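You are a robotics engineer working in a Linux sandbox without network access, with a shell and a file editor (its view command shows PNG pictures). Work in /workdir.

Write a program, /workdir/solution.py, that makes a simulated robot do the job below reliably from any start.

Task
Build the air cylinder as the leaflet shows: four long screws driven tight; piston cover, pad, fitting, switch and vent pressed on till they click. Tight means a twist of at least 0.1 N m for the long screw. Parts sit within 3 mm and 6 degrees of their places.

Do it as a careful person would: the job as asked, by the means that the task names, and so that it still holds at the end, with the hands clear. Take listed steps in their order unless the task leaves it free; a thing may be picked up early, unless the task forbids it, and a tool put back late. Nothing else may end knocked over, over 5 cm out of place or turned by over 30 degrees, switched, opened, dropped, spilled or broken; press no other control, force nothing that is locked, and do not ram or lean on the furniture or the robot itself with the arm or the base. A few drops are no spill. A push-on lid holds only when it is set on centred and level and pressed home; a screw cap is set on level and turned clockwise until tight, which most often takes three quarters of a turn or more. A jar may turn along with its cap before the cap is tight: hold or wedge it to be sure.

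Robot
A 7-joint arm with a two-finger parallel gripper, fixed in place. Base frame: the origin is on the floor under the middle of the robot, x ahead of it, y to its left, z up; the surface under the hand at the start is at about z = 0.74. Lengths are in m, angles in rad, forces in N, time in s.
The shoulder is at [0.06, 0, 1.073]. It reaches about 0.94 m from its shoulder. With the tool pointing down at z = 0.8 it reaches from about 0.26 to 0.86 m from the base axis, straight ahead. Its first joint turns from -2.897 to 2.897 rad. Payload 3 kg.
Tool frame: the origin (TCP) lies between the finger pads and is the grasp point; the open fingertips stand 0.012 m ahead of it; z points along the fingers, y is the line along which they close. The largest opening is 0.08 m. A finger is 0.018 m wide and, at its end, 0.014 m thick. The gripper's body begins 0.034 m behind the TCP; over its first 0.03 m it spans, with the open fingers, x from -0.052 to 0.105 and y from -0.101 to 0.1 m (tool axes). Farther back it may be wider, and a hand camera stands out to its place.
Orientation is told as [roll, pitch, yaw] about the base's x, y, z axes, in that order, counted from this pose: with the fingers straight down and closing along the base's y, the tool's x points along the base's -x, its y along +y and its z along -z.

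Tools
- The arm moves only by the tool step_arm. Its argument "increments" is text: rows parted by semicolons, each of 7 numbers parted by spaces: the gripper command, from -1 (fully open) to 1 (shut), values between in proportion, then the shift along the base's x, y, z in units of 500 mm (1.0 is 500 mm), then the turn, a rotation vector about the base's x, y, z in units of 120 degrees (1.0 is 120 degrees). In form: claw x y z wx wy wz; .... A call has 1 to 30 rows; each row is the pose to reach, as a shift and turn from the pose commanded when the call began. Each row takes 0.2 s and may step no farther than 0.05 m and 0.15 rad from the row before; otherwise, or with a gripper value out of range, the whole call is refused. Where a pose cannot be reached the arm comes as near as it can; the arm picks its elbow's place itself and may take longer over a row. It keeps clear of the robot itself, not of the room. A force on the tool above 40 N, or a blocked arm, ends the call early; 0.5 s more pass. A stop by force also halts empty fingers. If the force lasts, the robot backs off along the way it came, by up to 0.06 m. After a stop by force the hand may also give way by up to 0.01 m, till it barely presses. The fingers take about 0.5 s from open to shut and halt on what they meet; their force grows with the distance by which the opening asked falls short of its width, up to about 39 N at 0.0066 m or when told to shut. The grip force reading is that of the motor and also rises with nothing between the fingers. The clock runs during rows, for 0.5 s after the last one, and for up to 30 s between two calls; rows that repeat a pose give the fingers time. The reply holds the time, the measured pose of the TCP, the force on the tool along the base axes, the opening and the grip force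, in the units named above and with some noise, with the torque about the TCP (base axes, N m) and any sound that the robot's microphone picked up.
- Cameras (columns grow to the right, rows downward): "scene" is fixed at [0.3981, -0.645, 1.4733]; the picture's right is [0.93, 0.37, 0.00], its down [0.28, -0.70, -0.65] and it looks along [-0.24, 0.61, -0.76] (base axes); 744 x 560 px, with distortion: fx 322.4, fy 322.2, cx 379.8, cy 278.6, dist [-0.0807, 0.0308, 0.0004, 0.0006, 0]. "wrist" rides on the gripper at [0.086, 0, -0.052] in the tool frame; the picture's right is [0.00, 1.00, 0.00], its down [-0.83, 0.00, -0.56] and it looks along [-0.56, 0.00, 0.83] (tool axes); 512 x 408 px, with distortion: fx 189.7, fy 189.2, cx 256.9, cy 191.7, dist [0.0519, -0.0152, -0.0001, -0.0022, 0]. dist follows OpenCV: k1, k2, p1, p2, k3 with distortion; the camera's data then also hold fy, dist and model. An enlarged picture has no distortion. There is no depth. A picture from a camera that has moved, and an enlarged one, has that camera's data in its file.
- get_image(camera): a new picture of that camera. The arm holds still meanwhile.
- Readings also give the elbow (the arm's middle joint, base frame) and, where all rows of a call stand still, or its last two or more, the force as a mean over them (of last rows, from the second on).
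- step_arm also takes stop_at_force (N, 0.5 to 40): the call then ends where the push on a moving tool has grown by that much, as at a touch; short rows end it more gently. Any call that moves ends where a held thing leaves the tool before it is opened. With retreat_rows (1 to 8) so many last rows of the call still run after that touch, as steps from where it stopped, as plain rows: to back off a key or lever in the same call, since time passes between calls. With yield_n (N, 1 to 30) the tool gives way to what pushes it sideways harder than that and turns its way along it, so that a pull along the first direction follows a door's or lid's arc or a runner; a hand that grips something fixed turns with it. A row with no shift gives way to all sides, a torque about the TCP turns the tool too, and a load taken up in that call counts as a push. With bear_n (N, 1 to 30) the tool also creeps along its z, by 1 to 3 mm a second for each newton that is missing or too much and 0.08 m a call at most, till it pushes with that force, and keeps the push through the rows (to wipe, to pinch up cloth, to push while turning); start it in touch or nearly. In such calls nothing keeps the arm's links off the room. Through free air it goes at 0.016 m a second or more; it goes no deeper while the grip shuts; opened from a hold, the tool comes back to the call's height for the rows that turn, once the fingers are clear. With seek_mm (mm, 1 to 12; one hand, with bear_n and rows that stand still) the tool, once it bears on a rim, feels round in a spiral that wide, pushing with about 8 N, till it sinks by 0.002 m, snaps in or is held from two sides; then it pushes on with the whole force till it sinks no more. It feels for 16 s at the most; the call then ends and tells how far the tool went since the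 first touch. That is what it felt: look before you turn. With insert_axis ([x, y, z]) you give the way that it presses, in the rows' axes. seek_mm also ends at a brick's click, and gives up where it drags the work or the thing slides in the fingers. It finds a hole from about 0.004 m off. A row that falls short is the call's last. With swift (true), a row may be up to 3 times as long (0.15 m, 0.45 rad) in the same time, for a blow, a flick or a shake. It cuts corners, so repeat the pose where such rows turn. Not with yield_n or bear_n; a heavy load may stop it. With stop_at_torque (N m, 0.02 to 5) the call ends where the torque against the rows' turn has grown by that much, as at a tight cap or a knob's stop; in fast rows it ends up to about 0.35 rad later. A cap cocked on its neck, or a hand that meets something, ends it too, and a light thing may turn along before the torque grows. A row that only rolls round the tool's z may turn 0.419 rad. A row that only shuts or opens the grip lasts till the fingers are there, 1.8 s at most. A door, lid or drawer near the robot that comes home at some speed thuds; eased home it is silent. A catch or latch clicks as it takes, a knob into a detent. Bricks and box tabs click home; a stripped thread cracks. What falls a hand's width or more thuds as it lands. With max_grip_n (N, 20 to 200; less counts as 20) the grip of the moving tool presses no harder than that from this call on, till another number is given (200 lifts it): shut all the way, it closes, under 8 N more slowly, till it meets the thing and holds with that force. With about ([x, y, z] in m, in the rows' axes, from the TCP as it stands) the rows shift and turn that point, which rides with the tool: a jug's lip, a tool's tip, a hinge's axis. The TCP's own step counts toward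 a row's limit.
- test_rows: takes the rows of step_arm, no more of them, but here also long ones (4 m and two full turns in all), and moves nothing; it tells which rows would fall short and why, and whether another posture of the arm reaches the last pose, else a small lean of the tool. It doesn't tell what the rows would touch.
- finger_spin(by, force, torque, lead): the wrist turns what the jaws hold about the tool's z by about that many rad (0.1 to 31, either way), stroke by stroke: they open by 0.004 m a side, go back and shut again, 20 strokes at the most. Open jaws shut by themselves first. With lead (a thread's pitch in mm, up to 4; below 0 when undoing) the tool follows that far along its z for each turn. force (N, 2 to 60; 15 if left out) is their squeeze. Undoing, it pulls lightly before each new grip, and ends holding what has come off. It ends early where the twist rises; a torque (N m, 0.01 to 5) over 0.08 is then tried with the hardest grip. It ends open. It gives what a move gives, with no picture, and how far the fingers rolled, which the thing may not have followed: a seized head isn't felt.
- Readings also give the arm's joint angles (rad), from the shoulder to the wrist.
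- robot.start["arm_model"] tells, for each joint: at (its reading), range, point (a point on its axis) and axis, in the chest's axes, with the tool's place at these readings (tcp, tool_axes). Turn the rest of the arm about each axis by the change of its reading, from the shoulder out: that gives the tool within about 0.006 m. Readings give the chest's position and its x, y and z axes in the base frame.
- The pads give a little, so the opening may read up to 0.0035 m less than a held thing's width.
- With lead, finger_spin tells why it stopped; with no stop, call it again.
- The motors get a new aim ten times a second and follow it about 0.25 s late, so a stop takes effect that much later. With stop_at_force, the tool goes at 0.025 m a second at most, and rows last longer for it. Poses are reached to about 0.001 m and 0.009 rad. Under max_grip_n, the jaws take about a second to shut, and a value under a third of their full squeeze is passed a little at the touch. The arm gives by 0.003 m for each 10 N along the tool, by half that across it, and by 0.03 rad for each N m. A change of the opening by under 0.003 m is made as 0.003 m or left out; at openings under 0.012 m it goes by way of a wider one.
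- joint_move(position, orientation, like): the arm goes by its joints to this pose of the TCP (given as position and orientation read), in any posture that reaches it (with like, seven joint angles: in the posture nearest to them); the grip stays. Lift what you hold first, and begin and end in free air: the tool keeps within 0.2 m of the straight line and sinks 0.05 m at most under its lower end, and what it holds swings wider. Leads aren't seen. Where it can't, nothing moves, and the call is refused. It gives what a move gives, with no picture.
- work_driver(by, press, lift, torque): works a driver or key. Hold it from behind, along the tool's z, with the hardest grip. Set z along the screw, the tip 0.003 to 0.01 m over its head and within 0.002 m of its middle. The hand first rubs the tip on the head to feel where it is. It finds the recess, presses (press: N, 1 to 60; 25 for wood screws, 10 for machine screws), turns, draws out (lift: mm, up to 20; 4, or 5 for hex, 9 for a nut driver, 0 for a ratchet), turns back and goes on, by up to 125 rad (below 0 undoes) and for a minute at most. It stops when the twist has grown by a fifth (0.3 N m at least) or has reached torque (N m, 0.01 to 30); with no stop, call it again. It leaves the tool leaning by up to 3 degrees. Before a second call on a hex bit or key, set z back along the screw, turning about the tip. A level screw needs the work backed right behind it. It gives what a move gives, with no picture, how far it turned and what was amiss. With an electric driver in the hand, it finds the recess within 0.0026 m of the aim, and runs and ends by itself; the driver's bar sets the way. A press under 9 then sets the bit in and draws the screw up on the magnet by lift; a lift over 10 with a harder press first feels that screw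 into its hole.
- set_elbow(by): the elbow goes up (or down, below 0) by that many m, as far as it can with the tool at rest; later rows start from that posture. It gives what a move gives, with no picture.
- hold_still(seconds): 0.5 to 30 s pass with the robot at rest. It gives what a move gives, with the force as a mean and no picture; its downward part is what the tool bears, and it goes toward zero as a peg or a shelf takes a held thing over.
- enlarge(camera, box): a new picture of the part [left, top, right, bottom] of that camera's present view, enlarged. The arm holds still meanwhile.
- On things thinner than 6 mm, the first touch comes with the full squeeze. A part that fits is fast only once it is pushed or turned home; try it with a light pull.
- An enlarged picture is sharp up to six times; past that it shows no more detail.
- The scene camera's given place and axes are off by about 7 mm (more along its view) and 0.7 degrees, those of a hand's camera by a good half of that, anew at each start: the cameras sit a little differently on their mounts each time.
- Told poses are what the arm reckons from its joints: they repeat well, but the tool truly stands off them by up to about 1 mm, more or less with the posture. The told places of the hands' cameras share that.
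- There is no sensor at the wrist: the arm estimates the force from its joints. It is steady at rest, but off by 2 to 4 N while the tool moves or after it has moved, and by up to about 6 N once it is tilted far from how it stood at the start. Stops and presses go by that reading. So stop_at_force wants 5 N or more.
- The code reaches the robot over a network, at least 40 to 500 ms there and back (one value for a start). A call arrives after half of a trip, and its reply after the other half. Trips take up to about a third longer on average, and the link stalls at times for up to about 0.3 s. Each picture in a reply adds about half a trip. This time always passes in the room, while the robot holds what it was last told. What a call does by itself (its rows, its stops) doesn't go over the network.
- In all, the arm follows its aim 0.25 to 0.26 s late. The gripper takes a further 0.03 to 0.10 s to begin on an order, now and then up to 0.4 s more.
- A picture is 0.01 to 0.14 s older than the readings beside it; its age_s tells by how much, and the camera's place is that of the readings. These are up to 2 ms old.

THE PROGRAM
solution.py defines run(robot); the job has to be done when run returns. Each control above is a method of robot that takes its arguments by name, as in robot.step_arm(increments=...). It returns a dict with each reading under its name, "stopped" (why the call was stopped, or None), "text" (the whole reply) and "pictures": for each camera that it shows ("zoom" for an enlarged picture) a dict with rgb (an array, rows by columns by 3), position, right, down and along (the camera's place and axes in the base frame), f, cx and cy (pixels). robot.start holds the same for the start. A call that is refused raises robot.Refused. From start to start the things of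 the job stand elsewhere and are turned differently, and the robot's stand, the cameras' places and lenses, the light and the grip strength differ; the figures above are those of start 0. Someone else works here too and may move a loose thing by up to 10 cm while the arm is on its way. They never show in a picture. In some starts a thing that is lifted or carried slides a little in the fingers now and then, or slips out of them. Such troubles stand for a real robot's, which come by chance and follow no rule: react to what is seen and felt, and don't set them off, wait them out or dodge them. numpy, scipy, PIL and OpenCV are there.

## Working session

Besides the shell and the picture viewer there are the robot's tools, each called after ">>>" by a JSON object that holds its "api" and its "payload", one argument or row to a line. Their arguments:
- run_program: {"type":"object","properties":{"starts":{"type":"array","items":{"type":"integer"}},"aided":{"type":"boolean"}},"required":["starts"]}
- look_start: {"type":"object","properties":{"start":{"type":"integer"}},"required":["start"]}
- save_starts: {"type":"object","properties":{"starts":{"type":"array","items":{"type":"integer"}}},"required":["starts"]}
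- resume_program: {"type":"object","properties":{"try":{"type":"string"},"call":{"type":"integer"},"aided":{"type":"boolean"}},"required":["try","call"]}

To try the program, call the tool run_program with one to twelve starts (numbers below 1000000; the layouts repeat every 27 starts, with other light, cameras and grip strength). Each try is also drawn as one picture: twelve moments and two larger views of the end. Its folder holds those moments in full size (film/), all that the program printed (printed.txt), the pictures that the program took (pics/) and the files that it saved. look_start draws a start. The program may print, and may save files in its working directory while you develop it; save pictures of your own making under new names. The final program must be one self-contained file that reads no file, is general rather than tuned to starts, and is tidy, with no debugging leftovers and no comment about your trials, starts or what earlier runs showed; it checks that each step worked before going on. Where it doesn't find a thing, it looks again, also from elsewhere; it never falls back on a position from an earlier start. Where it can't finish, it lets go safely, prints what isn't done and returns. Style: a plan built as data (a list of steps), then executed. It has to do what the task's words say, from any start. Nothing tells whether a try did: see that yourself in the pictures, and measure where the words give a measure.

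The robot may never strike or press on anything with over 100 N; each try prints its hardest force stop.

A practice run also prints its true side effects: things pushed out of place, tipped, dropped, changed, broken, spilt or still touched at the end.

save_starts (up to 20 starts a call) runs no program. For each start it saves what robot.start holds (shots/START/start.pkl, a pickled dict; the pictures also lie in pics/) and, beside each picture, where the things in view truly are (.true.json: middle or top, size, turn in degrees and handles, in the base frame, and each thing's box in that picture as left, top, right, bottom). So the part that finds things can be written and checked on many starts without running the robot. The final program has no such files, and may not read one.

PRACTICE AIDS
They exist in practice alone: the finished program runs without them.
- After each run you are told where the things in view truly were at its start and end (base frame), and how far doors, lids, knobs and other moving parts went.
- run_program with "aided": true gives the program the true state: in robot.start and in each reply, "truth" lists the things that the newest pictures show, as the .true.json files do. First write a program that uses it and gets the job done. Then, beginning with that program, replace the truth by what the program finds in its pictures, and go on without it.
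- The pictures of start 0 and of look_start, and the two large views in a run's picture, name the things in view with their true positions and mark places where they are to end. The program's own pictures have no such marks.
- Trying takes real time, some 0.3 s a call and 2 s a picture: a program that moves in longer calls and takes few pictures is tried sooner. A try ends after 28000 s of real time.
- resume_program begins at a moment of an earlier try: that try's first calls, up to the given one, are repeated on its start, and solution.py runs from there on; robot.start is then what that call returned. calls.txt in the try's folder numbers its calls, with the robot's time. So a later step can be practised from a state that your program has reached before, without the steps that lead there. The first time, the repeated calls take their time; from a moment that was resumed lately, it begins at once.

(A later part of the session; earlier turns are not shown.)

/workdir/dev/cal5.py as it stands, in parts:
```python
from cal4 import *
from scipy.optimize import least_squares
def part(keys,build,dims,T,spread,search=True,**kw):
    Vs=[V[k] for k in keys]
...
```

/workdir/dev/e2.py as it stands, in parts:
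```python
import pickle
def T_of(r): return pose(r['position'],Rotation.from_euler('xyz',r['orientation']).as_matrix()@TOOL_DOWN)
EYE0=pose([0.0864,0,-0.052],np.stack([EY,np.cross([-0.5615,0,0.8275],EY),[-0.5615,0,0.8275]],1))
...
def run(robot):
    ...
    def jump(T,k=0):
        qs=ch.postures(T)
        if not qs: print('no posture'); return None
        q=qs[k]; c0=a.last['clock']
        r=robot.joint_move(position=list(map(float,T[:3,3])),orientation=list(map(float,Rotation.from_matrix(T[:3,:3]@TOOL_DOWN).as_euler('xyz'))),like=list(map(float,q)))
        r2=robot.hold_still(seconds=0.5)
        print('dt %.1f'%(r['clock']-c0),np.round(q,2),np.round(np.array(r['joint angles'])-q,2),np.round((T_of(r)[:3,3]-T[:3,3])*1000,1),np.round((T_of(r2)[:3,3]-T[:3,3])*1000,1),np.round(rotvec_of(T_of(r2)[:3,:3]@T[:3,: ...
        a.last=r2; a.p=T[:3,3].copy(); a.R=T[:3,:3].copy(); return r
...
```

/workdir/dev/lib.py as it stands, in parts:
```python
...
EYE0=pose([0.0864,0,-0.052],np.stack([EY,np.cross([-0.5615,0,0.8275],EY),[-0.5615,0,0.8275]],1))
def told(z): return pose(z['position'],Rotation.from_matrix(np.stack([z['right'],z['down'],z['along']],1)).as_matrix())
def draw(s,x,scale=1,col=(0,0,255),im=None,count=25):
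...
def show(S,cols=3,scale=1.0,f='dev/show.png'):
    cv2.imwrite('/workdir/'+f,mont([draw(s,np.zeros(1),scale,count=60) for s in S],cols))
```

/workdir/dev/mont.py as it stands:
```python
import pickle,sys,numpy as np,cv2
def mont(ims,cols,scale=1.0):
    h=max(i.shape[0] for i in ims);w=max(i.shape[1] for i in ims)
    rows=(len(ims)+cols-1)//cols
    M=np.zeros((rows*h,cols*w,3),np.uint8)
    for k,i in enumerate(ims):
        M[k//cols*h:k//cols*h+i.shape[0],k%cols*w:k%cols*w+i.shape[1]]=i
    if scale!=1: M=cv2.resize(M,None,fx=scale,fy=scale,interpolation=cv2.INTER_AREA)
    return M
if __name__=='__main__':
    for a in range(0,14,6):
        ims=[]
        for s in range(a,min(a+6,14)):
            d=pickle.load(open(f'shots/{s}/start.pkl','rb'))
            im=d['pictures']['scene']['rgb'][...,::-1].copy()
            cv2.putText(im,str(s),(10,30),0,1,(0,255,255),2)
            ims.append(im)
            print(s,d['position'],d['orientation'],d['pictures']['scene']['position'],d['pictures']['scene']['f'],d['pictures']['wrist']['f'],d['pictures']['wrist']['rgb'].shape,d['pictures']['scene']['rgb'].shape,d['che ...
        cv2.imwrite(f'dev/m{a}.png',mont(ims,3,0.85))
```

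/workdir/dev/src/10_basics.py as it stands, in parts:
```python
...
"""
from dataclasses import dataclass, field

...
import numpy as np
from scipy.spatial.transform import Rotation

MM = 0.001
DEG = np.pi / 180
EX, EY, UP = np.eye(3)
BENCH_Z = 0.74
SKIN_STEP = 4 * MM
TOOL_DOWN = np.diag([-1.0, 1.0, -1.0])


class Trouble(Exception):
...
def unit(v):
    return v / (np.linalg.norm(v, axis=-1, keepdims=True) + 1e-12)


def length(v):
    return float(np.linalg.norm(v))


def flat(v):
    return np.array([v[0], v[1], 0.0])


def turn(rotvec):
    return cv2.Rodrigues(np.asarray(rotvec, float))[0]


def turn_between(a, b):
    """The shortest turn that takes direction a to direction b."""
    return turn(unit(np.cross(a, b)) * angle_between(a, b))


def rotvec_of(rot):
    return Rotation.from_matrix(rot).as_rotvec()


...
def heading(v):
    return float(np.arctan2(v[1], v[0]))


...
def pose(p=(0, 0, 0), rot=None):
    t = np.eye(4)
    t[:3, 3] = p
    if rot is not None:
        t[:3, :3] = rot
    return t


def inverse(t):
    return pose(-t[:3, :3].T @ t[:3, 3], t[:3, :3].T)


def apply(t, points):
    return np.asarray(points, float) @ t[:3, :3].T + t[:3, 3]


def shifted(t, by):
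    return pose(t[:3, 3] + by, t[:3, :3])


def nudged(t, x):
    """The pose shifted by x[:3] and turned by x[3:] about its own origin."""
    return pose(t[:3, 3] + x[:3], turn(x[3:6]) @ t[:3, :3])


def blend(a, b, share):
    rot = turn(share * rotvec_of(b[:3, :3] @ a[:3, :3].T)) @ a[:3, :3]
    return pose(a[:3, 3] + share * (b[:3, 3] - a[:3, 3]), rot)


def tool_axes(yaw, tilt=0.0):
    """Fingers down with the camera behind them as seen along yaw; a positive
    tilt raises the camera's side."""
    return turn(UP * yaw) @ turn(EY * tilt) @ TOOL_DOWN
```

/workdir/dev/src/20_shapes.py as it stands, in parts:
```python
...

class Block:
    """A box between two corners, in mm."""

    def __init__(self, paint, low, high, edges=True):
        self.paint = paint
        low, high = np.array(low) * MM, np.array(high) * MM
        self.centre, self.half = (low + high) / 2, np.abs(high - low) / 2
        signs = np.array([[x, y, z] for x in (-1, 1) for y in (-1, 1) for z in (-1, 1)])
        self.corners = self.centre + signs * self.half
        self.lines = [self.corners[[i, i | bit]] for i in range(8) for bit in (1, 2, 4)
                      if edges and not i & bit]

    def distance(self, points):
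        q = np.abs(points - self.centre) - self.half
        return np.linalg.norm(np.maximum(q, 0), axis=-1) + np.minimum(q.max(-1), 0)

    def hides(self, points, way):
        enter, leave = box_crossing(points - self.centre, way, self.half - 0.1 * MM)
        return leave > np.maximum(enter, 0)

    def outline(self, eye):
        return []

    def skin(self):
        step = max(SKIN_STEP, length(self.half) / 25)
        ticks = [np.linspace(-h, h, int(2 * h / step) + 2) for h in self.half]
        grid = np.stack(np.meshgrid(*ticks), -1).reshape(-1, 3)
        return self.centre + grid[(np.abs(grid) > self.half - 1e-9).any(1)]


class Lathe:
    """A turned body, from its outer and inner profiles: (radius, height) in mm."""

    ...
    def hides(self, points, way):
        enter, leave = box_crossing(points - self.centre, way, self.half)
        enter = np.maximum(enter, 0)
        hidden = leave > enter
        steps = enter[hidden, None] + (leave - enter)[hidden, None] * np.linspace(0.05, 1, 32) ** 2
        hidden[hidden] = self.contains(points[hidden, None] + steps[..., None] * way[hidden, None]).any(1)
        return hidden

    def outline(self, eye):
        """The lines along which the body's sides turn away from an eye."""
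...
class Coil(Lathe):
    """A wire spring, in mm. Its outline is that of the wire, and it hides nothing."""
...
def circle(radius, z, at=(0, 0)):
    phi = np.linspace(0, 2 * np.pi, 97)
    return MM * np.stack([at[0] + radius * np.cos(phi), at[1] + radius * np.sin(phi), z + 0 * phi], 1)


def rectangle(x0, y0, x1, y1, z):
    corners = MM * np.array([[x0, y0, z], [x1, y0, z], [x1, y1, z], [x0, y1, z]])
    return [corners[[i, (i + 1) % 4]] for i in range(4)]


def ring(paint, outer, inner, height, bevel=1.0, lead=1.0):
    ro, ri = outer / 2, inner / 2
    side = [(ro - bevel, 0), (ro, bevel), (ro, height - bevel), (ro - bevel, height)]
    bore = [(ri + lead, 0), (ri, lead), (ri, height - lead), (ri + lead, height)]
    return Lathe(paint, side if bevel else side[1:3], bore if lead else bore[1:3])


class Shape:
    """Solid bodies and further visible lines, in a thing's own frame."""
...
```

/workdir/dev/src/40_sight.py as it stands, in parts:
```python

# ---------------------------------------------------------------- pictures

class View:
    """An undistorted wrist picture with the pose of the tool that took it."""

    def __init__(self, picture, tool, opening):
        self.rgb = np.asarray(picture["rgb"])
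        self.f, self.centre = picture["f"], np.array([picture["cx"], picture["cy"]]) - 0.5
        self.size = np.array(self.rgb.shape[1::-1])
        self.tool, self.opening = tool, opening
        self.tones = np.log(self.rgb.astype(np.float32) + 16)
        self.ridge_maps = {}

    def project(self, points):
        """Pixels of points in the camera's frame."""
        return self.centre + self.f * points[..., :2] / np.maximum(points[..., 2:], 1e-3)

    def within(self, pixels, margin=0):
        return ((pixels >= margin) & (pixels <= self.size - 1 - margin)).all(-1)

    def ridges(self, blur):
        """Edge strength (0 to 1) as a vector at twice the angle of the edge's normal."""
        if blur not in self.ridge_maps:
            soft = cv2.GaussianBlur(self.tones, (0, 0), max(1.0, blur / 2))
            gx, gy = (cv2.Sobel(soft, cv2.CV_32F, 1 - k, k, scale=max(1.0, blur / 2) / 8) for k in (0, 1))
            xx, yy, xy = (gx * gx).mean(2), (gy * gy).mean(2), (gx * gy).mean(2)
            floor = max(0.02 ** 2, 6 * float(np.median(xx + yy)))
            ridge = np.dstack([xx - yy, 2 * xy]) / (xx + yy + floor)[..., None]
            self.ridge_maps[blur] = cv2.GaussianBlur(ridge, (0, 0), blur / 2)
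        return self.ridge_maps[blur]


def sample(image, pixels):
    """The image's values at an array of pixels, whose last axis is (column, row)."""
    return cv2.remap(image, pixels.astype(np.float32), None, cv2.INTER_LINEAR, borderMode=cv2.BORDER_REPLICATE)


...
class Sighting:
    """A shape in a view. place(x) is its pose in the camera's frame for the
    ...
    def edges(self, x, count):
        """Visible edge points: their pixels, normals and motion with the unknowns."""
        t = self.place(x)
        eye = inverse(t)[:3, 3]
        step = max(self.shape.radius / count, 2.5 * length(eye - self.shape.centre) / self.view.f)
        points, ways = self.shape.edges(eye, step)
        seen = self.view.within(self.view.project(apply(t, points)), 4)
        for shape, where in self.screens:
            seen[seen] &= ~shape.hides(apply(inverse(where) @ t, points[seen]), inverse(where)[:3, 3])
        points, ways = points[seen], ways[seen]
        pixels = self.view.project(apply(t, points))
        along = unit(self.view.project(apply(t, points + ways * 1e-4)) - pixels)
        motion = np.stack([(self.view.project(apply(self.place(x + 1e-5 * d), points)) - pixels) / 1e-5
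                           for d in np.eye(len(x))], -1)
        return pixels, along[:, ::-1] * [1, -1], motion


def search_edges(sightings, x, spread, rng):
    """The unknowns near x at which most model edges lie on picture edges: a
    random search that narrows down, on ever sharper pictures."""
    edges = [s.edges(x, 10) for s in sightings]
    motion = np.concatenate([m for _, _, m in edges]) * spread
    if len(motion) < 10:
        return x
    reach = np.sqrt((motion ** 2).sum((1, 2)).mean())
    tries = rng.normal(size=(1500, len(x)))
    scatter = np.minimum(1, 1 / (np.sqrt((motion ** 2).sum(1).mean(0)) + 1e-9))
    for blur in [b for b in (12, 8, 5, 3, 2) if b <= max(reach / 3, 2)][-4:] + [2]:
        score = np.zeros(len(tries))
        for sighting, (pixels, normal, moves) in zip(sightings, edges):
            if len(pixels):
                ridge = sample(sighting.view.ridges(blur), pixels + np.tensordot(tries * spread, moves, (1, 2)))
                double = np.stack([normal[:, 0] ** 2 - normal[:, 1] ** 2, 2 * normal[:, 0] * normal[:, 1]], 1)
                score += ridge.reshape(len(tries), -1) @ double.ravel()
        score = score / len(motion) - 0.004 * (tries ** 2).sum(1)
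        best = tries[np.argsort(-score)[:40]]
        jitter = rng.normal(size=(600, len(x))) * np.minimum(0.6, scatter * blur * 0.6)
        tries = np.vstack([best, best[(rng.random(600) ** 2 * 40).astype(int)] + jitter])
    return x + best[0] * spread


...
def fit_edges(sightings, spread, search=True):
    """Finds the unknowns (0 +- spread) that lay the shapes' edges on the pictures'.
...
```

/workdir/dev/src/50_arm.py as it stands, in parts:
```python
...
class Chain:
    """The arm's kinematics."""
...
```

View /workdir/dev/show.png

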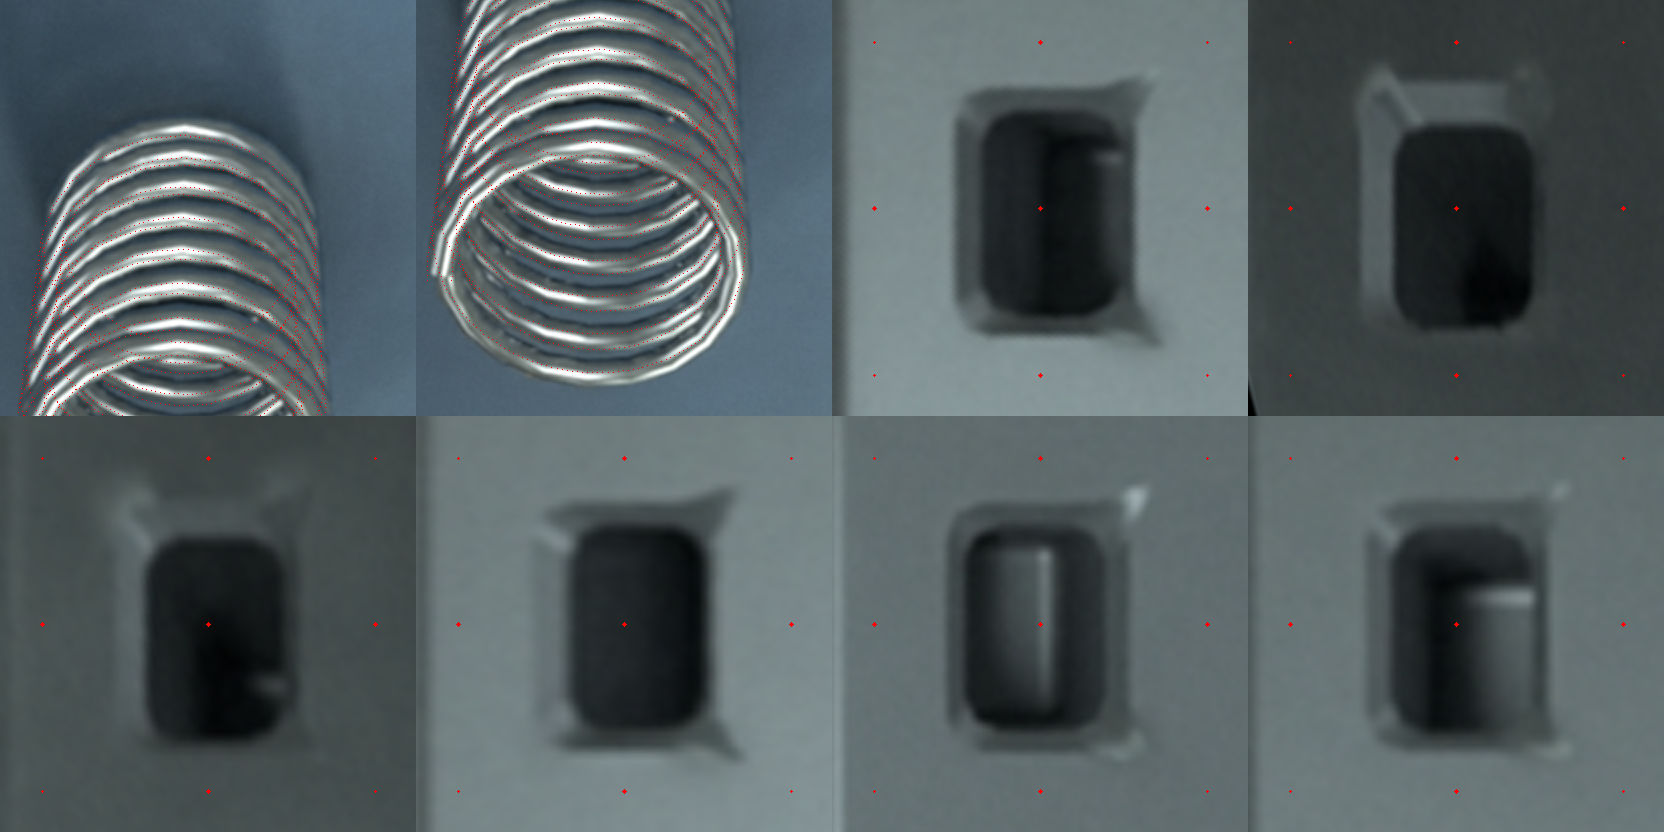

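```bash
cd /workdir && python3 - <<'E'
s=open('/workdir/dev/src/20_shapes.py').read()
a=s.index('class Block:'); b=s.index('    def distance(self, points):\n        q')
s=s[:a]+'''class Block:
    """A box between two corners, with rounded edges, in mm."""

    def __init__(self, paint, low, high, rounding=0.0):
        self.paint, self.rounding, self.lines = paint, rounding * MM, []
        low, high = np.array(low) * MM, np.array(high) * MM
        self.centre, self.half = (low + high) / 2, np.abs(high - low) / 2

'''+s[b:]
s=s.replace('self.half - 0.1 * MM)','self.half - 0.3 * self.rounding - 0.1 * MM)')
s=s.replace('''    def outline(self, eye):
        return []
''','''    def outline(self, eye):
        """The twelve edges, each where an eye sees it on its rounding."""
        lines, core = [], self.half - self.rounding
        for along, u, v in (np.roll(np.eye(3), k, 0) for k in range(3)):
            for out in (u + v, u - v, v - u, -u - v):
                middle = self.centre + core * out
                side = unit(u * ((eye - middle) @ v) - v * ((eye - middle) @ u))
                side *= np.sign(side @ out)
                way = side if (side * out >= 0).all() else unit(out)
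                lines.append(middle + self.rounding * way + np.outer([-1, 1], core * along))
        return lines
''')
open('/workdir/dev/src/20_shapes.py','w').write(s)
E
cat > dev/src/30_models.py <<'E'
# ---------------------------------------------------------------- the things of the job

@dataclass(eq=False)
class Kind:
    """What is known of a sort of thing beforehand."""
    name: str
    shape: Shape
    rests: list                 # the ways it stands or lies, as poses over a point of the bench
    folds: int = 0              # how often it looks the same in a turn about its axis; 0 if round
    grips: tuple = ()           # (point on it, width there), in mm
    flips: bool = False         # either end may be up
    lean: float = 1 * DEG       # how far it may lean from a rest
    rise: float = 1 * MM        # how far it may lie above a rest

    def likenesses(self, steps=24):
        """The turns in its own frame that leave it as it was."""
        spins = [pose(rot=turn(UP * a)) for a in np.linspace(0, 2 * np.pi, self.folds or steps, endpoint=False)]
        flip = pose(2 * self.shape.centre * UP, turn(EY * np.pi))
        return spins + [flip @ spin for spin in spins if self.flips]


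@dataclass(eq=False)
class Thing:
    kind: Kind
    pose: np.ndarray

    @property
    def centre(self):
        return apply(self.pose, self.kind.shape.centre)

    @property
    def skin(self):
        return apply(self.pose, self.kind.shape.skin)

    def distance(self, points):
        return self.kind.shape.distance(apply(inverse(self.pose), points))


def standing(height=0.0):
    return pose(UP * height * MM)


def lying(near, far):
    """The rest of a turned body on two points of its profile, (radius, height) in mm."""
    rot = turn(EY * (np.pi / 2 + np.arctan2(near[0] - far[0], far[1] - near[1])))
    return pose(-rot @ np.array([near[0], 0, near[1]]) * MM, rot)


def ring_kind(name, paint, outer, inner, bevel=1.0):
    return Kind(name, Shape(ring(paint, outer, inner, 8, bevel)), [standing()], 0, [((0, 0, 4), outer)], True)


def rack_kind(name, x, y, height):
    return Kind(name, Shape(Block("wood", (-x, -y, 0), (x, y, height))), [standing()], 2)


BOLTS = [(x, y) for x in (-21.05, 21.05) for y in (-21.05, 21.05)]
PORT, POCKET, VENT_HOLE = (52.2, 0), (-49.7, 0), (0, 46.6)

FIXTURE = Kind("fixture", Shape(
    Block("grey", (-90, -55, 0), (90, 55, 12), 0.7),
    Block("grey", (-63.3, -29, 12), (67.7, 29, 34), 0.5),
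    Block("yellow", (-70, -53, 11.7), (70, -47.4, 12.1)),
    Lathe("steel", [(19.8, 34), (19.8, 42.5), (18.3, 44)], [(6.05, 34), (6.05, 43), (7.05, 44)]),
    lines=[circle(5.67, 34, at) for at in BOLTS] + [circle(5.1, 34, PORT)] + rectangle(-55.1, -7.4, -44.3, 7.4, 34),
), [standing()], 1)
LEAFLET = Kind("leaflet", Shape(Block("paper", (-211, 0, -2), (211, 301, 0))),
               [pose(UP * 2 * MM, turn(EX * 60 * DEG))], 1)
DRIVER_RACK = rack_kind("driver rack", 95, 35, 70)
SCREW_RACK = rack_kind("screw rack", 85, 30, 58)
SWITCH_RACK = rack_kind("switch rack", 97.5, 30, 22)
CAP_HOLDER = rack_kind("cap holder", 55, 25, 11.3)
GASKET_HOLDER = Kind("gasket holder", Shape(
    Block("wood", (-30, -35, 0), (30, 35, 8)), Block("wood", (-8, -30, 8), (8, 30, 16))), [standing()], 2)
HAND_DRIVER = Kind("hand driver", Shape(
    Lathe("yellow", [(10, 85), (11, 105), (15, 130), (15, 185), (11, 197)])), [standing()])
DRIVER = Kind("electric driver", Shape(
    Block("red", (-21.5, -21.5, 116), (21.5, 21.5, 226), 5),
), [standing()], 2)

SWITCH = Kind("switch", Shape(
    Block("orange", (-4, -6, 0), (4, 6, 14), 1), Block("orange", (-6, -8, 14), (6, 8, 54), 1.3),
    lines=[circle(2, 54)]), [standing(8)], 2)
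GASKET = Kind("gasket", Shape(ring("red", 49.8, 40.3, 4, 0, 0)), [standing(16)], 0, [((0, 0, 2), 50)], True)
FITTING = Kind("fitting", Shape(
    Lathe("steel", [(2.9, 0), (3.9, 1), (3.9, 11.6), (8.7, 11.6), (8.7, 17.8)]),
    Lathe("black", [(7.25, 17.8), (7.25, 33.7)]),
    Lathe("blue", [(7.6, 33.7), (7.6, 37.6)])), [lying((8, 14), (7.6, 37))], 0, [((0, 0, 29), 15)])
ROD = Kind("rod", Shape(
    Lathe("steel", [(4.8, 0), (5.8, 1), (5.8, 8), (18.5, 8), (18.5, 13)]),
    Lathe("steel", [(10, 13), (10, 37), (9, 38)]),
    Lathe("steel", [(8, 38), (8, 141.5), (7, 142.5), (5, 142.5), (5, 154.5), (4, 155.5)]),
), [standing(), lying((18.5, 13), (8, 142))], 0, [((0, 0, 133), 16), ((0, 0, 70), 16)], rise=4 * MM)
SEAL = ring_kind("seal", "blue", 39.3, 20.6)
MAGNET = ring_kind("magnet", "brown", 37.1, 20.7)
COVER = ring_kind("piston cover", "white", 37.1, 16.5, 0)
SPRING = Kind("spring", Shape(Coil("steel", 11.5, 1, 39.5, 7)), [standing()], 0, [((0, 0, 28), 26)], True)
BUMPER = ring_kind("bumper", "yellow", 30.1, 16.5)
BARREL = Kind("barrel", Shape(ring("grey", 48, 40.3, 100, 0.5, 1.2)), [standing()], 0, [((0, 0, 92), 48)], True)
CAP = Kind("front cap", Shape(
    Block("grey", (-28.8, -28.8, 0), (28.8, 59.6, 18), 0.5),
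    Lathe("grey", [(18.8, -6), (19.8, -5), (19.8, 0)], edges=False),
    lines=[circle(3.9, 18, at) for at in BOLTS] + [circle(12.2, 18), circle(4.85, 18, VENT_HOLE)],
), [pose(UP * 7 * MM, turn(EX * -6 * DEG))], 1, lean=8 * DEG, rise=4 * MM)
SCREW = Kind("long screw", Shape(
    Lathe("steel", [(2.3, 0), (3, 0.7), (3, 130.5), (5.4, 130.5), (5.4, 133.6), (4.5, 134.5)])), [standing(8)])
BUSH = Kind("bush", Shape(
    Lathe("brass", [(10.75, 0), (10.75, 16.5), (15, 16.5), (15, 20.5), (14.5, 21)], [(8.3, 0), (8.3, 20), (9.3, 21)]),
), [standing()], 0, [((0, 0, 19), 30)])
WIPER = ring_kind("wiper", "green", 26, 16.5)
PAD = Kind("pad", Shape(Lathe("black", [(18, 0), (18, 20.7), (15.2, 23.5)])), [standing()], 0, [((0, 0, 14), 36)])
VENT = Kind("vent", Shape(
    Lathe("brass", [(2.95, 0), (3.95, 1), (3.95, 11), (9.3, 11), (9.3, 17)]),
    Lathe("ochre", [(8.5, 17), (7.5, 42), (5.5, 44)])), [lying((8.5, 14), (7.5, 42))], 0, [((0, 0, 31), 16)])


def hand_blocks(opening):
    """The hand in the tool's frame: the fingers' blocks first, then the body's."""
    gap = opening / 2 / MM
    finger = [(9, 0, 14, -6, 12), (10, 4, 20, -20, -6), (11, 4, 27, -35, -20)]
    blocks = [((-x, side * (gap + y0), z0), (x, side * (gap + y1), z1))
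              for x, y0, y1, z0, z1 in finger for side in (-1, 1)]
    blocks += [((-23, -104, -50), (23, 104, -34)), ((-28, -104, -70), (28, 104, -50)),
               ((-32, -104, -104), (32, 104, -70)), ((-53, -16, -77), (-23, 16, -34)),
               ((23, -7, -92), (75, 7, -55)), ((70, -16, -72), (106, 16, -35)),
               ((-46, -46, -170), (46, 46, -104)), ((-60, -60, -152), (60, 100, -104))]
    return [Block("black", low, high) for low, high in blocks]


@lru_cache
def hand_shape(opening_mm):
    return Shape(*hand_blocks(opening_mm * MM))


E
sed -i 's/^from dataclasses import dataclass, field/from dataclasses import dataclass, field\nfrom functools import cached_property, lru_cache/' dev/src/10_basics.py
cat > dev/col1.py <<'E'
from lib import *
KN={'piston rod':ROD,'piston seal':SEAL,'magnet ring':MAGNET,'return spring':SPRING,'bumper ring':BUMPER,'barrel gasket':GASKET,'cylinder barrel':BARREL,'front cap':CAP,'rod bush':BUSH,'piston cover':COVER,'stopper pad':PAD,'air fitting':FITTING,'vent filter':VENT,'piston switch':SWITCH,'long screw':SCREW,'wiper ring':WIPER}
import collections
D=collections.defaultdict(list)
for f in sorted(glob.glob('runs/009*/sv.pkl')):
    d=pickle.load(open(f,'rb'))
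    for z in d['views']:
        v=View(z,told(z)@inverse(EYE0),.08); t=np.log(cv2.GaussianBlur(z['rgb'],(0,0),.7).astype(np.float32)+8)
        ft=np.dstack([t[...,0]-t[...,1],t[...,2]-t[...,1],t[...,1]]); bl=ft[...,1]-ft[...,0]
        ref=np.median(ft[bl>np.percentile(bl,80)-.12],0); print(f[5:16],np.round(ref,2),'finger',np.round(ft[392:402,100:120].mean((0,1)),2)); ft=ft-ref
        for t in z['truth']['things'] if isinstance(z['truth'],dict) else z['truth']:
            k=KN[t['name']]
            if t['tilt']>3: continue
            T=pose(np.array(t['centre'])-k.shape.centre,turn(UP*t['yaw']*DEG)); C=inverse(v.tool@EYE0)
            if not v.within(v.project(apply(C,t['centre'])),25): continue
            x,s=fit_edges([Sighting(v,k.shape,lambda x:C@nudged(T,x))],[.005,.005,.0005,1e-4,1e-4,1e-3])
            if s<.3: continue
            P=C@nudged(T,x); ok=~k.shape.hides(k.shape.skin,inverse(P)[:3,3]); px=v.project(apply(P,k.shape.skin[ok]))
            D[k.name].append(sample(ft,px[None])[0])
for k,l in D.items():
    a=np.vstack(l); m=np.array([np.median(x,0) for x in l]); print(k,len(l),np.round(np.percentile(a,[15,50,85],axis=0).T,2).tolist(),'sd',np.round(m.std(0),2))
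E
python3 dev/col1.py
```

```text
009_start11 [-0.25  0.18  4.72] finger [-0.08 -0.    3.85]
009_start11 [-0.26  0.18  4.7 ] finger [-0.06  0.01  4.  ]
009_start11 [-0.25  0.17  4.75] finger [-0.07 -0.01  3.8 ]
009_start14 [-0.31  0.23  4.7 ] finger [-0.12  0.05  3.86]
009_start14 [-0.31  0.23  4.8 ] finger [-0.12  0.05  4.03]
009_start14 [-0.3   0.22  4.79] finger [-0.13  0.05  3.77]
009_start2/ [-0.23  0.19  4.74] finger [-0.04  0.01  3.88]
009_start2/ [-0.23  0.2   4.66] finger [-0.04  0.02  3.9 ]
009_start2/ [-0.22  0.19  4.71] finger [-0.04  0.01  3.72]
009_start22 [-0.24  0.21  4.69] finger [-0.07  0.02  3.67]
009_start22 [-0.24  0.21  4.84] finger [-0.06  0.03  4.01]
009_start22 [-0.24  0.21  4.83] finger [-0.06  0.02  4.02]
009_start3/ [-0.31  0.24  4.77] finger [-0.12  0.06  3.9 ]
009_start3/ [-0.3   0.24  4.77] finger [-0.11  0.07  4.01]
009_start3/ [-0.3   0.24  4.82] finger [-0.12  0.06  4.  ]
009_start7/ [-0.28  0.23  4.75] finger [-0.09  0.05  3.72]
009_start7/ [-0.28  0.23  4.7 ] finger [-0.1   0.06  3.75]
009_start7/ [-0.28  0.24  4.73] finger [-0.1   0.06  3.77]
magnet 15 [[0.16, 0.25, 0.37], [-0.28, -0.16, -0.09], [-0.71, -0.45, -0.3]] sd [0.01 0.01 0.07]
seal 24 [[-0.27, -0.19, -0.11], [0.2, 0.29, 0.37], [-0.56, -0.28, -0.1]] sd [0.04 0.02 0.1 ]
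spring 9 [[0.09, 0.15, 0.18], [-0.16, -0.14, -0.08], [-0.27, 0.01, 0.25]] sd [0.01 0.01 0.1 ]
bumper 13 [[0.25, 0.3, 0.34], [-1.03, -0.77, -0.53], [-0.06, 0.18, 0.39]] sd [0.01 0.05 0.07]
gasket 12 [[0.65, 0.75, 0.88], [-0.45, -0.42, -0.36], [-0.52, -0.36, -0.2]] sd [0.02 0.01 0.06]
barrel 10 [[0.04, 0.08, 0.15], [-0.14, -0.07, -0.04], [-0.74, -0.26, -0.02]] sd [0.01 0.01 0.08]
bush 10 [[0.22, 0.31, 0.39], [-0.85, -0.6, -0.34], [-0.7, 0.05, 0.45]] sd [0.04 0.15 0.21]
wiper 9 [[-0.37, -0.27, -0.17], [-0.53, -0.41, -0.26], [-0.34, -0.06, 0.08]] sd [0.05 0.03 0.04]
piston cover 9 [[0.13, 0.18, 0.21], [-0.22, -0.18, -0.13], [-0.01, 0.27, 0.61]] sd [0.01 0.01 0.08]
switch 12 [[0.48, 0.61, 0.8], [-0.75, -0.59, -0.51], [-0.5, -0.23, -0.03]] sd [0.08 0.06 0.13]
rod 4 [[-0.01, 0.16, 0.2], [-0.18, -0.14, 0.01], [-0.15, 0.09, 0.45]] sd [0.04 0.04 0.14]
pad 9 [[0.04, 0.09, 0.19], [-0.16, -0.06, -0.02], [-1.37, -0.67, -0.34]] sd [0.02 0.03 0.12]
front cap 2 [[0.02, 0.14, 0.94], [-0.19, -0.15, -0.02], [-1.2, -0.02, 0.47]] sd [0.04 0.04 0.28]
long screw 2 [[0.22, 0.29, 0.39], [-0.48, -0.29, -0.21], [-0.07, 0.11, 0.26]] sd [0.02 0.02 0.03]
```

```bash
cd /workdir && python3 - <<'E'
s=open('/workdir/dev/src/10_basics.py').read()
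s=s.replace('''def nudged(t, x):
    """The pose shifted by x[:3] and turned by x[3:] about its own origin."""
    return pose(t[:3, 3] + x[:3], turn(x[3:6]) @ t[:3, :3])
''','''def nudged(t, x, pivot=None):
    """The pose shifted by x[:3] and turned by x[3:] about a pivot, or else its own origin."""
    rot = turn(x[3:6])
    pivot = t[:3, 3] if pivot is None else pivot
    return pose(pivot + x[:3] + rot @ (t[:3, 3] - pivot), rot @ t[:3, :3])
''')
s=s.replace('from scipy.spatial.transform','from scipy.optimize import least_squares\nfrom scipy.spatial.transform')
s=s.replace('''TOOL_DOWN = np.diag([-1.0, 1.0, -1.0])
''','''TOOL_DOWN = np.diag([-1.0, 1.0, -1.0])
WIDE_OPEN = 0.08
''')
open('/workdir/dev/src/10_basics.py','w').write(s)
s=open('/workdir/dev/src/40_sight.py').read()
a=s.index('class View:'); b=s.index('    def ridges(')
s=s[:a]+'''PAINTS = {
    "bench": ((0.0, 0.0, -0.1), (0.04, 0.04, 0.55)),
    "wood": ((0.38, -0.5, 0.0), (0.07, 0.11, 0.55)),
    "paper": ((0.2, -0.22, 0.0), (0.06, 0.07, 0.6)),
    "grey": ((0.13, -0.13, -0.05), (0.045, 0.045, 0.5)),
    "steel": ((0.17, -0.16, 0.1), (0.06, 0.06, 0.5)),
    "white": ((0.19, -0.19, 0.45), (0.05, 0.05, 0.28)),
    "black": ((0.12, -0.1, -1.1), (0.1, 0.1, 0.38)),
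    "blue": ((-0.2, 0.32, -0.25), (0.14, 0.11, 0.4)),
    "brown": ((0.28, -0.18, -0.45), (0.08, 0.07, 0.3)),
    "yellow": ((0.3, -0.85, 0.15), (0.1, 0.25, 0.4)),
    "brass": ((0.32, -0.7, 0.0), (0.1, 0.26, 0.65)),
    "ochre": ((0.42, -0.65, -0.4), (0.1, 0.18, 0.35)),
    "green": ((-0.3, -0.45, -0.1), (0.14, 0.18, 0.4)),
    "red": ((0.85, -0.38, -0.5), (0.25, 0.14, 0.5)),
    "orange": ((0.68, -0.62, -0.2), (0.18, 0.15, 0.4)),
}


def colours_of(rgb):
    """Redness, blueness and brightness, as logarithms."""
    r, g, b = cv2.split(np.log(cv2.GaussianBlur(rgb.astype(np.float32), (0, 0), 0.7) + 8))
    return np.dstack([r - g, b - g, g])


def bench_colour(rgb):
    colours = colours_of(rgb)
    blue = colours[..., 1] - colours[..., 0]
    return np.median(colours[blue > np.percentile(blue, 85) - 0.12], 0)


class View:
    """An undistorted wrist picture, with the poses of the tool and the camera that took it."""

    def __init__(self, picture, tool, mount, opening, bench):
        self.rgb = np.asarray(picture["rgb"])
        self.f, self.centre = picture["f"], np.array([picture["cx"], picture["cy"]]) - 0.5
        self.size = np.array(self.rgb.shape[1::-1])
        self.tool, self.camera, self.bench = tool, tool @ mount, bench
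        self.hand = Thing(Kind("hand", hand_shape(round(opening / MM)), []), tool)
        self.tones = np.log(self.rgb.astype(np.float32) + 16)
        self.ridge_maps, self.paint_maps = {}, {}

    def project(self, points):
        """Pixels of points in the camera's frame."""
        return self.centre + self.f * points[..., :2] / np.maximum(points[..., 2:], 1e-3)

    def pixels(self, points):
        return self.project(apply(inverse(self.camera), points))

    def within(self, pixels, margin=0):
        return ((pixels >= margin) & (pixels <= self.size - 1 - margin)).all(-1)

    def shows(self, points, screens=()):
        """Which points are in the picture and not behind the hand or the screening things."""
        seen = self.within(self.pixels(points), 4)
        for thing in [self.hand, *screens]:
            seen[seen] = ~thing.hides(points[seen], self.camera[:3, 3])
        return seen

    @cached_property
    def clear(self):
        """1 where the hand leaves the picture free, else 0."""
        grid = np.stack(np.meshgrid(*(np.arange(0, n, 4) for n in self.size)), -1)
        rays = np.dstack([(grid - self.centre) / self.f, np.ones(grid.shape[:2])]).reshape(-1, 3)
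        hidden = self.hand.hides(apply(self.camera, rays), self.camera[:3, 3]).reshape(grid.shape[:2])
        return cv2.resize(cv2.erode(1 - hidden.astype(np.float32), np.ones((3, 3))), tuple(self.size))

    def likeness(self, paint):
        """How like a paint each pixel is, from 0 to 1."""
        if paint not in self.paint_maps:
            mean, spread = np.array(PAINTS[paint], np.float32)
            unlike = (((colours_of(self.rgb) - self.bench - mean) / spread) ** 2).sum(2)
            self.paint_maps[paint] = (1 / (1 + (unlike / 4) ** 2)).astype(np.float32)
        return self.paint_maps[paint]

'''+s[b:]
s=s.replace('PAINTS = {','# Mean and spread of each paint, as colours_of gives them, less the colour of the bench.\nPAINTS = {')
a=s.index('@dataclass\nclass Sighting'); b=s.index('        along = unit(self.view.project(')
s=s[:a]+'''@dataclass
class Sighting:
    """A shape in a view: place(x) is its pose for the unknowns x; screens are things that may hide it."""
    view: View
    shape: Shape
    place: object
    screens: list = field(default_factory=list)

    def edges(self, x, count):
        """Visible edge points: their pixels, normals and motion with the unknowns."""
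        t, view = self.place(x), self.view
        eye = apply(inverse(t), view.camera[:3, 3])
        step = max(self.shape.radius / count, 2.5 * length(eye - self.shape.centre) / view.f)
        points, ways = self.shape.edges(eye, step)
        seen = view.shows(apply(t, points), self.screens)
        points, ways = points[seen], ways[seen]
        pixels = view.pixels(apply(t, points))
        along = unit(view.pixels(apply(t, points + ways * 1e-4)) - pixels)
        motion = np.stack([(view.pixels(apply(self.place(x + 1e-5 * d), points)) - pixels) / 1e-5
                           for d in np.eye(len(x))], -1)
        return pixels, along[:, ::-1] * [1, -1], motion


'''+s[s.index('def search_edges'):]
s+='''def measure(thing, views, spread, screens=(), pivot=None):
    """The thing where the views show it, within a spread (shift and turn) of where it is
    thought to be; and the share of its edges that they bear out."""
    pivot = thing.centre if pivot is None else pivot
    sightings = [Sighting(view, thing.kind.shape, lambda x: nudged(thing.pose, x, pivot),
                          in_line(screens, thing, view)) for view in views]
    x, support = fit_edges(sightings, spread)
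    return Thing(thing.kind, nudged(thing.pose, x, pivot)), support


def in_line(things, target, view):
    """Those of the things that may stand between a view's camera and the target."""
    way = unit(target.centre - view.camera[:3, 3])
    return [thing for thing in things if length(np.cross(thing.centre - target.centre, way))
            < thing.kind.shape.radius + target.kind.shape.radius + 10 * MM]


'''
open('/workdir/dev/src/40_sight.py','w').write(s)
s=open('/workdir/dev/src/30_models.py').read()
s=s.replace('''        return self.kind.shape.distance(apply(inverse(self.pose), points))
''','''        return self.kind.shape.distance(apply(inverse(self.pose), points))

    def hides(self, points, eye):
        back = inverse(self.pose)
        return self.kind.shape.hides(apply(back, points), apply(back, eye))
''')
open('/workdir/dev/src/30_models.py','w').write(s)
E
cat > dev/src/45_finding.py <<'E'
# ---------------------------------------------------------------- finding things by their paints

@lru_cache
def probes(kind):
    """Points on a kind's skin, by paint, and points just off it, where the ground should show."""
    shape, rng = kind.shape, np.random.default_rng(0)
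    on = {str(paint): rng.permutation(shape.skin[shape.paints == paint])[:80] for paint in np.unique(shape.paints)}
    around = shape.skin[rng.integers(len(shape.skin), size=3000)] + 6 * MM * unit(rng.normal(size=(3000, 3)))
    return on, around[shape.distance(around) > 4 * MM][:250]


def grounds(kind):
    return ("bench",) if "wood" in kind.shape.paints else ("bench", "wood")


def blend_scores(scores):
    """High only where all the scores are high."""
    return np.exp(np.mean([np.log(score + 0.03) for score in scores], 0))


def paint_match(thing, views, screens=()):
    """How well the views' colours bear a thing out (0 to 1), and how much of it they show."""
    on, around = probes(thing.kind)
    found = {group: [] for group in [*on, "ground"]}
    for view in views:
        eye, near = view.camera[:3, 3], in_line(screens, thing, view)
        for group, points in [*on.items(), ("ground", around)]:
            points = apply(thing.pose, points)
            beyond = points + (0.2 * unit(points - eye) if group == "ground" else 0)
            points = points[~thing.hides(beyond, eye)]
            pixels = view.pixels(points[view.shows(points, near)])[None]
            if pixels.size:
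                paints = grounds(thing.kind) if group == "ground" else [group]
                found[group] += list(np.max([sample(view.likeness(paint), pixels)[0] for paint in paints], 0))
    shown = sum(len(found[paint]) for paint in on) / sum(len(points) for points in on.values())
    return float(blend_scores([sum(values) / (len(values) + 4) for values in found.values()])), shown


class Sweep:
    """The paints in some views, laid on level grids about a pose on the bench."""
    CELL, LEVEL = 2.5 * MM, 6 * MM

    def __init__(self, views, middle, reach):
        self.views, self.layers = views, {}
        self.count = np.ceil(2 * np.array(reach) / self.CELL).astype(int)
        self.corner = middle @ pose([-reach[0], -reach[1], 0])

    def layer(self, paint, level):
        """The mean likeness to a paint over the views; for paint None, how many views there are."""
        if (paint, level) not in self.layers:
            total = 0
            for view in self.views:
                t = inverse(view.camera) @ shifted(self.corner, UP * level * self.LEVEL)
                lens = np.array([[view.f, 0, view.centre[0]], [0, view.f, view.centre[1]], [0, 0, 1]])
                image = view.clear * (view.likeness(paint) if paint else 1)
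                total = total + cv2.warpPerspective(image, lens @ (t[:3, [0, 1, 3]] * [self.CELL, self.CELL, 1]),
                                                    tuple(self.count), flags=cv2.INTER_LINEAR | cv2.WARP_INVERSE_MAP)
            self.layers[paint, level] = total / np.maximum(self.layer(None, level), 1) if paint else total
        return self.layers[paint, level]

    def mean_over(self, paints, points, stride):
        """For each place on the grid: the paints' mean likeness at points that are counted from it."""
        nx, ny = self.count
        total = np.zeros((ny, nx), np.float32)[::stride, ::stride].copy()
        for x, y, level in np.round(points / [self.CELL, self.CELL, self.LEVEL]).astype(int):
            for paint in paints:
                part = self.layer(paint, level)[max(y, y % stride)::stride, max(x, x % stride)::stride]
                room = total[max(0, -(y // stride)):, max(0, -(x // stride)):]
                rows, columns = np.minimum(part.shape, room.shape)
                room[:rows, :columns] += part[:rows, :columns]
        return total / max(len(points), 1)

    def guesses(self, kind, count):
        """The places where a thing of a kind may be, by its paints alone."""
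        on, around = probes(kind)
        peaks = []
        for rest in kind.rests:
            rest = shifted(rest, -flat(apply(rest, kind.shape.centre)))
            ground = apply(rest, around)
            ground = ground[(ground[:, 2] > 0) & ~Thing(kind, rest).hides(ground - UP, UP * 9)]
            groups = [([paint], apply(rest, points[:60 // len(on)])) for paint, points in on.items()]
            groups.append((grounds(kind), ground[:30]))
            extent = np.linalg.norm(apply(rest, kind.shape.skin)[:, :2], axis=1).max()
            stride = max(1, round(extent / 12 / self.CELL))
            folds = kind.folds if rest[2, 2] > 0.9 else 1
            for yaw in np.arange(0, 2 * np.pi / folds, np.clip(8 * MM / extent, 0.1, 0.3)) if folds else [0]:
                spin = pose(rot=turn(UP * yaw))
                score = blend_scores([self.mean_over(paints, apply(spin, points), stride) for paints, points in groups])
                tops = (score >= cv2.dilate(score, np.ones((7, 7)))) & (score > 0.22)
                peaks += [(score[row, column], np.array([column, row, 0]) * stride * self.CELL, spin @ rest)
                          for row, column in np.argwhere(tops)]
        chosen = []
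        for _, place, rest in sorted(peaks, key=lambda peak: -peak[0])[:300]:
            guess = Thing(kind, self.corner @ shifted(rest, place))
            if len(chosen) < count and not any(alike(guess, other) for other in chosen):
                chosen.append(guess)
        return chosen


def alike(a, b):
    """Whether two poses of a thing lie so near that measuring leads from one to the other."""
    axis = 0 if a.kind.folds else 2
    agree = a.pose[:3, axis] @ b.pose[:3, axis]
    return (length(a.centre - b.centre) < 8 * MM + 0.1 * a.kind.shape.radius
            and (abs(agree) if a.kind.folds == 2 else agree) > 0.9)


def resting_spread(kind, shift, yaw=None):
    yaw = min(0.15, 1.5 * shift / kind.shape.radius) if yaw is None else yaw
    return [shift, shift, kind.rise, kind.lean, kind.lean, yaw]


def findings(kind, sweep, screens, count=3):
    """The likeliest places of things of a kind, each as (score, thing)."""
    guesses = sweep.guesses(kind, 3 * count)
    guesses.sort(key=lambda guess: -paint_match(guess, sweep.views, screens)[0])
    found = []
    for guess in guesses[:count]:
        views = [view for view in sweep.views if view.shows(guess.skin[::7]).mean() > 0.2]
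        thing, support = measure(guess, views, resting_spread(kind, 3 * MM), screens)
        found.append((support * paint_match(thing, views, screens)[0], thing))
    return sorted(found, key=lambda finding: -finding[0])


E
cat >> dev/src/50_arm.py <<'E'


class Arm:
    """Moves the tool and keeps the latest readings."""

    def __init__(self, robot):
        self.robot = robot
        self.chain = Chain(robot.start)
        self.claw = -1.0
        self.heard = ""
        self.read(robot.start)

    def read(self, reply):
        self.tool = pose(reply["position"], Rotation.from_euler("xyz", reply["orientation"]).as_matrix() @ TOOL_DOWN)
        self.joints = np.array(reply["joint angles"])
        self.opening = reply["gripper_width"]
        self.force = np.array(reply["ft_force"])
        self.stopped = reply.get("stopped")
        self.text = reply.get("text", "")

    def rows(self, steps, **options):
        """One call of step_arm; the steps are shifts and turns from the pose at its start."""
        scaled = np.array(steps) / np.repeat([0.5, 120 * DEG], 3)
        text = "; ".join(" ".join(f"{value:.6f}" for value in [self.claw, *row]) for row in scaled)
        self.read(self.robot.step_arm(increments=text, **options))

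    def move(self, *goals, speed=0.23, **options):
        """Goes straight from goal to goal. Returns whether it got there without a stop."""
        path = [self.tool]
        for goal in goals:
            start = path[-1]
            count = max(length(goal[:3, 3] - start[:3, 3]) / (0.2 * speed),
                        length(rotvec_of(goal[:3, :3] @ start[:3, :3].T)) / 0.13)
            path += [blend(start, goal, share) for share in np.linspace(0, 1, int(count) + 2)[1:]]
        for first in range(1, len(path), 30):
            self.rows([np.r_[t[:3, 3] - self.tool[:3, 3], rotvec_of(t[:3, :3] @ self.tool[:3, :3].T)]
                       for t in path[first:first + 30]], **options)
            if self.stopped:
                return False
        return True

    def swing(self, goal, joints):
        """Goes to a pose by the joints."""
        angles = Rotation.from_matrix(goal[:3, :3] @ TOOL_DOWN).as_euler("xyz")
        self.read(self.robot.joint_move(position=goal[:3, 3].tolist(), orientation=angles.tolist(),
                                        like=joints.tolist()))
        return not self.stopped

    def aim_fingers(self, opening):
        """Sets the opening that the fingers take with the next move."""
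        self.claw = 1 - 2 * min(opening, WIDE_OPEN) / WIDE_OPEN

    def fingers(self, opening):
        self.aim_fingers(opening)
        self.rows([np.zeros(6)])


class Camera:
    """The wrist camera."""
    PITCH = 34.16 * DEG
    TOLD_MOUNT = pose([0.0864, 0, -0.052], turn(-EY * PITCH) @ turn(UP * np.pi / 2))

    def __init__(self, arm):
        self.arm = arm
        self.lens = arm.robot.start["pictures"]["wrist"]
        self.mount = self.TOLD_MOUNT
        self.bench = None
        self.offsets = []

    def box(self, points):
        """The part of the picture that holds the points."""
        lens = self.lens
        size = np.array(lens["rgb"].shape[1::-1])
        seen = apply(inverse(self.arm.tool @ self.TOLD_MOUNT), points)
        rays = np.clip(seen[:, :2] / np.maximum(seen[:, 2:], 1e-3), -1.3, 1.3)
        matrix = np.array([[lens["f"], 0, lens["cx"]], [0, lens.get("fy", lens["f"]), lens["cy"]], [0, 0, 1]])
        pixels = cv2.projectPoints(np.c_[rays, np.ones(len(rays))], np.zeros(3), np.zeros(3), matrix,
                                   np.array(lens.get("dist", np.zeros(5)), float))[0][:, 0]
        low, high = np.clip([pixels.min(0), pixels.max(0)], 0, size)
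        half = size / 2 * np.clip(((high - low) / size).max(), 1 / 6, 1)
        middle = np.clip((low + high) / 2, half, size - half)
        return [int(round(value)) for value in [*(middle - half), *(middle + half)]]

    def look(self, points, margin=10 * MM):
        """An enlarged view of the points and a margin about them."""
        points = np.vstack([np.atleast_2d(points) + margin * way for way in [*np.eye(3), *-np.eye(3)]])
        picture = self.arm.robot.enlarge(camera="wrist", box=self.box(points))["pictures"]["zoom"]
        axes = np.stack([picture["right"], picture["down"], picture["along"]], 1)
        tool = pose(picture["position"], Rotation.from_matrix(axes).as_matrix()) @ inverse(self.TOLD_MOUNT)
        self.offsets.append(self.arm.tool[:3, 3] - tool[:3, 3])
        if self.bench is None:
            self.bench = bench_colour(picture["rgb"])
        return View(picture, tool, self.mount, self.arm.opening, self.bench)

    def facing(self, place, target, yaw):
        """The tool's pose at which the camera stands at a place and sees the target clear of the fingers."""
        rot = turn_between(-UP, target - place) @ tool_axes(yaw, 14 * DEG - self.PITCH)
        return pose(place - rot @ self.mount[:3, 3], rot)

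    def calibrate(self, sightings):
        """Finds the mount from several (view, fixture as measured in it). Returns the fixture."""
        points = FIXTURE.shape.skin[::40]
        first = sightings[0][1]

        def misfit(x):
            mount, fixture = nudged(self.mount, x[:6]), nudged(first.pose, x[6:])
            gaps = [view.project(apply(inverse(view.tool @ mount) @ fixture, points))
                    - view.pixels(apply(seen.pose, points)) for view, seen in sightings]
            level = np.r_[(fixture[2, 3] - BENCH_Z) / MM, fixture[:2, 2] / 0.002]
            return np.r_[np.ravel(gaps) * 2 / len(points) ** 0.5, x[:3] / (5 * MM), x[3:6] / 0.008, level]

        x = least_squares(misfit, np.zeros(12), x_scale=MM).x
        self.mount = nudged(self.mount, x[:6])
        return Thing(FIXTURE, nudged(first.pose, x[6:]))


E
cat > dev/t.py <<'E'
from lib import *
print(Camera.TOLD_MOUNT-EYE0)
for f in sorted(glob.glob('runs/009*/sv.pkl')):
    d=pickle.load(open(f,'rb')); z=d['views'][0]; t0=time.time()
    v=View(z,told(z)@inverse(EYE0),EYE0,.08,bench_colour(z['rgb']))
    c=v.camera[:3,3]; sw=Sweep([v],pose([c[0],c[1],.74]),(.45,.45))
    print(f,[(round(s,2),np.round(t.pose[:3,3],3).tolist(),round(heading(t.pose[:3,0]),2)) for s,t in findings(FIXTURE,sw,[])],time.time()-t0)
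E
python3 dev/t.py
```

```text
[[ 0.  0. -0.  0.]
 [ 0.  0.  0.  0.]
 [ 0. -0. -0.  0.]
 [ 0.  0.  0.  0.]]
runs/009_start11/sv.pkl [] 0.2028501033782959
runs/009_start14/sv.pkl [] 0.15575051307678223
runs/009_start2/sv.pkl [] 0.14803409576416016
runs/009_start22/sv.pkl [] 0.14941024780273438
runs/009_start3/sv.pkl [] 0.14689850807189941
runs/009_start7/sv.pkl [] 0.14438390731811523
```

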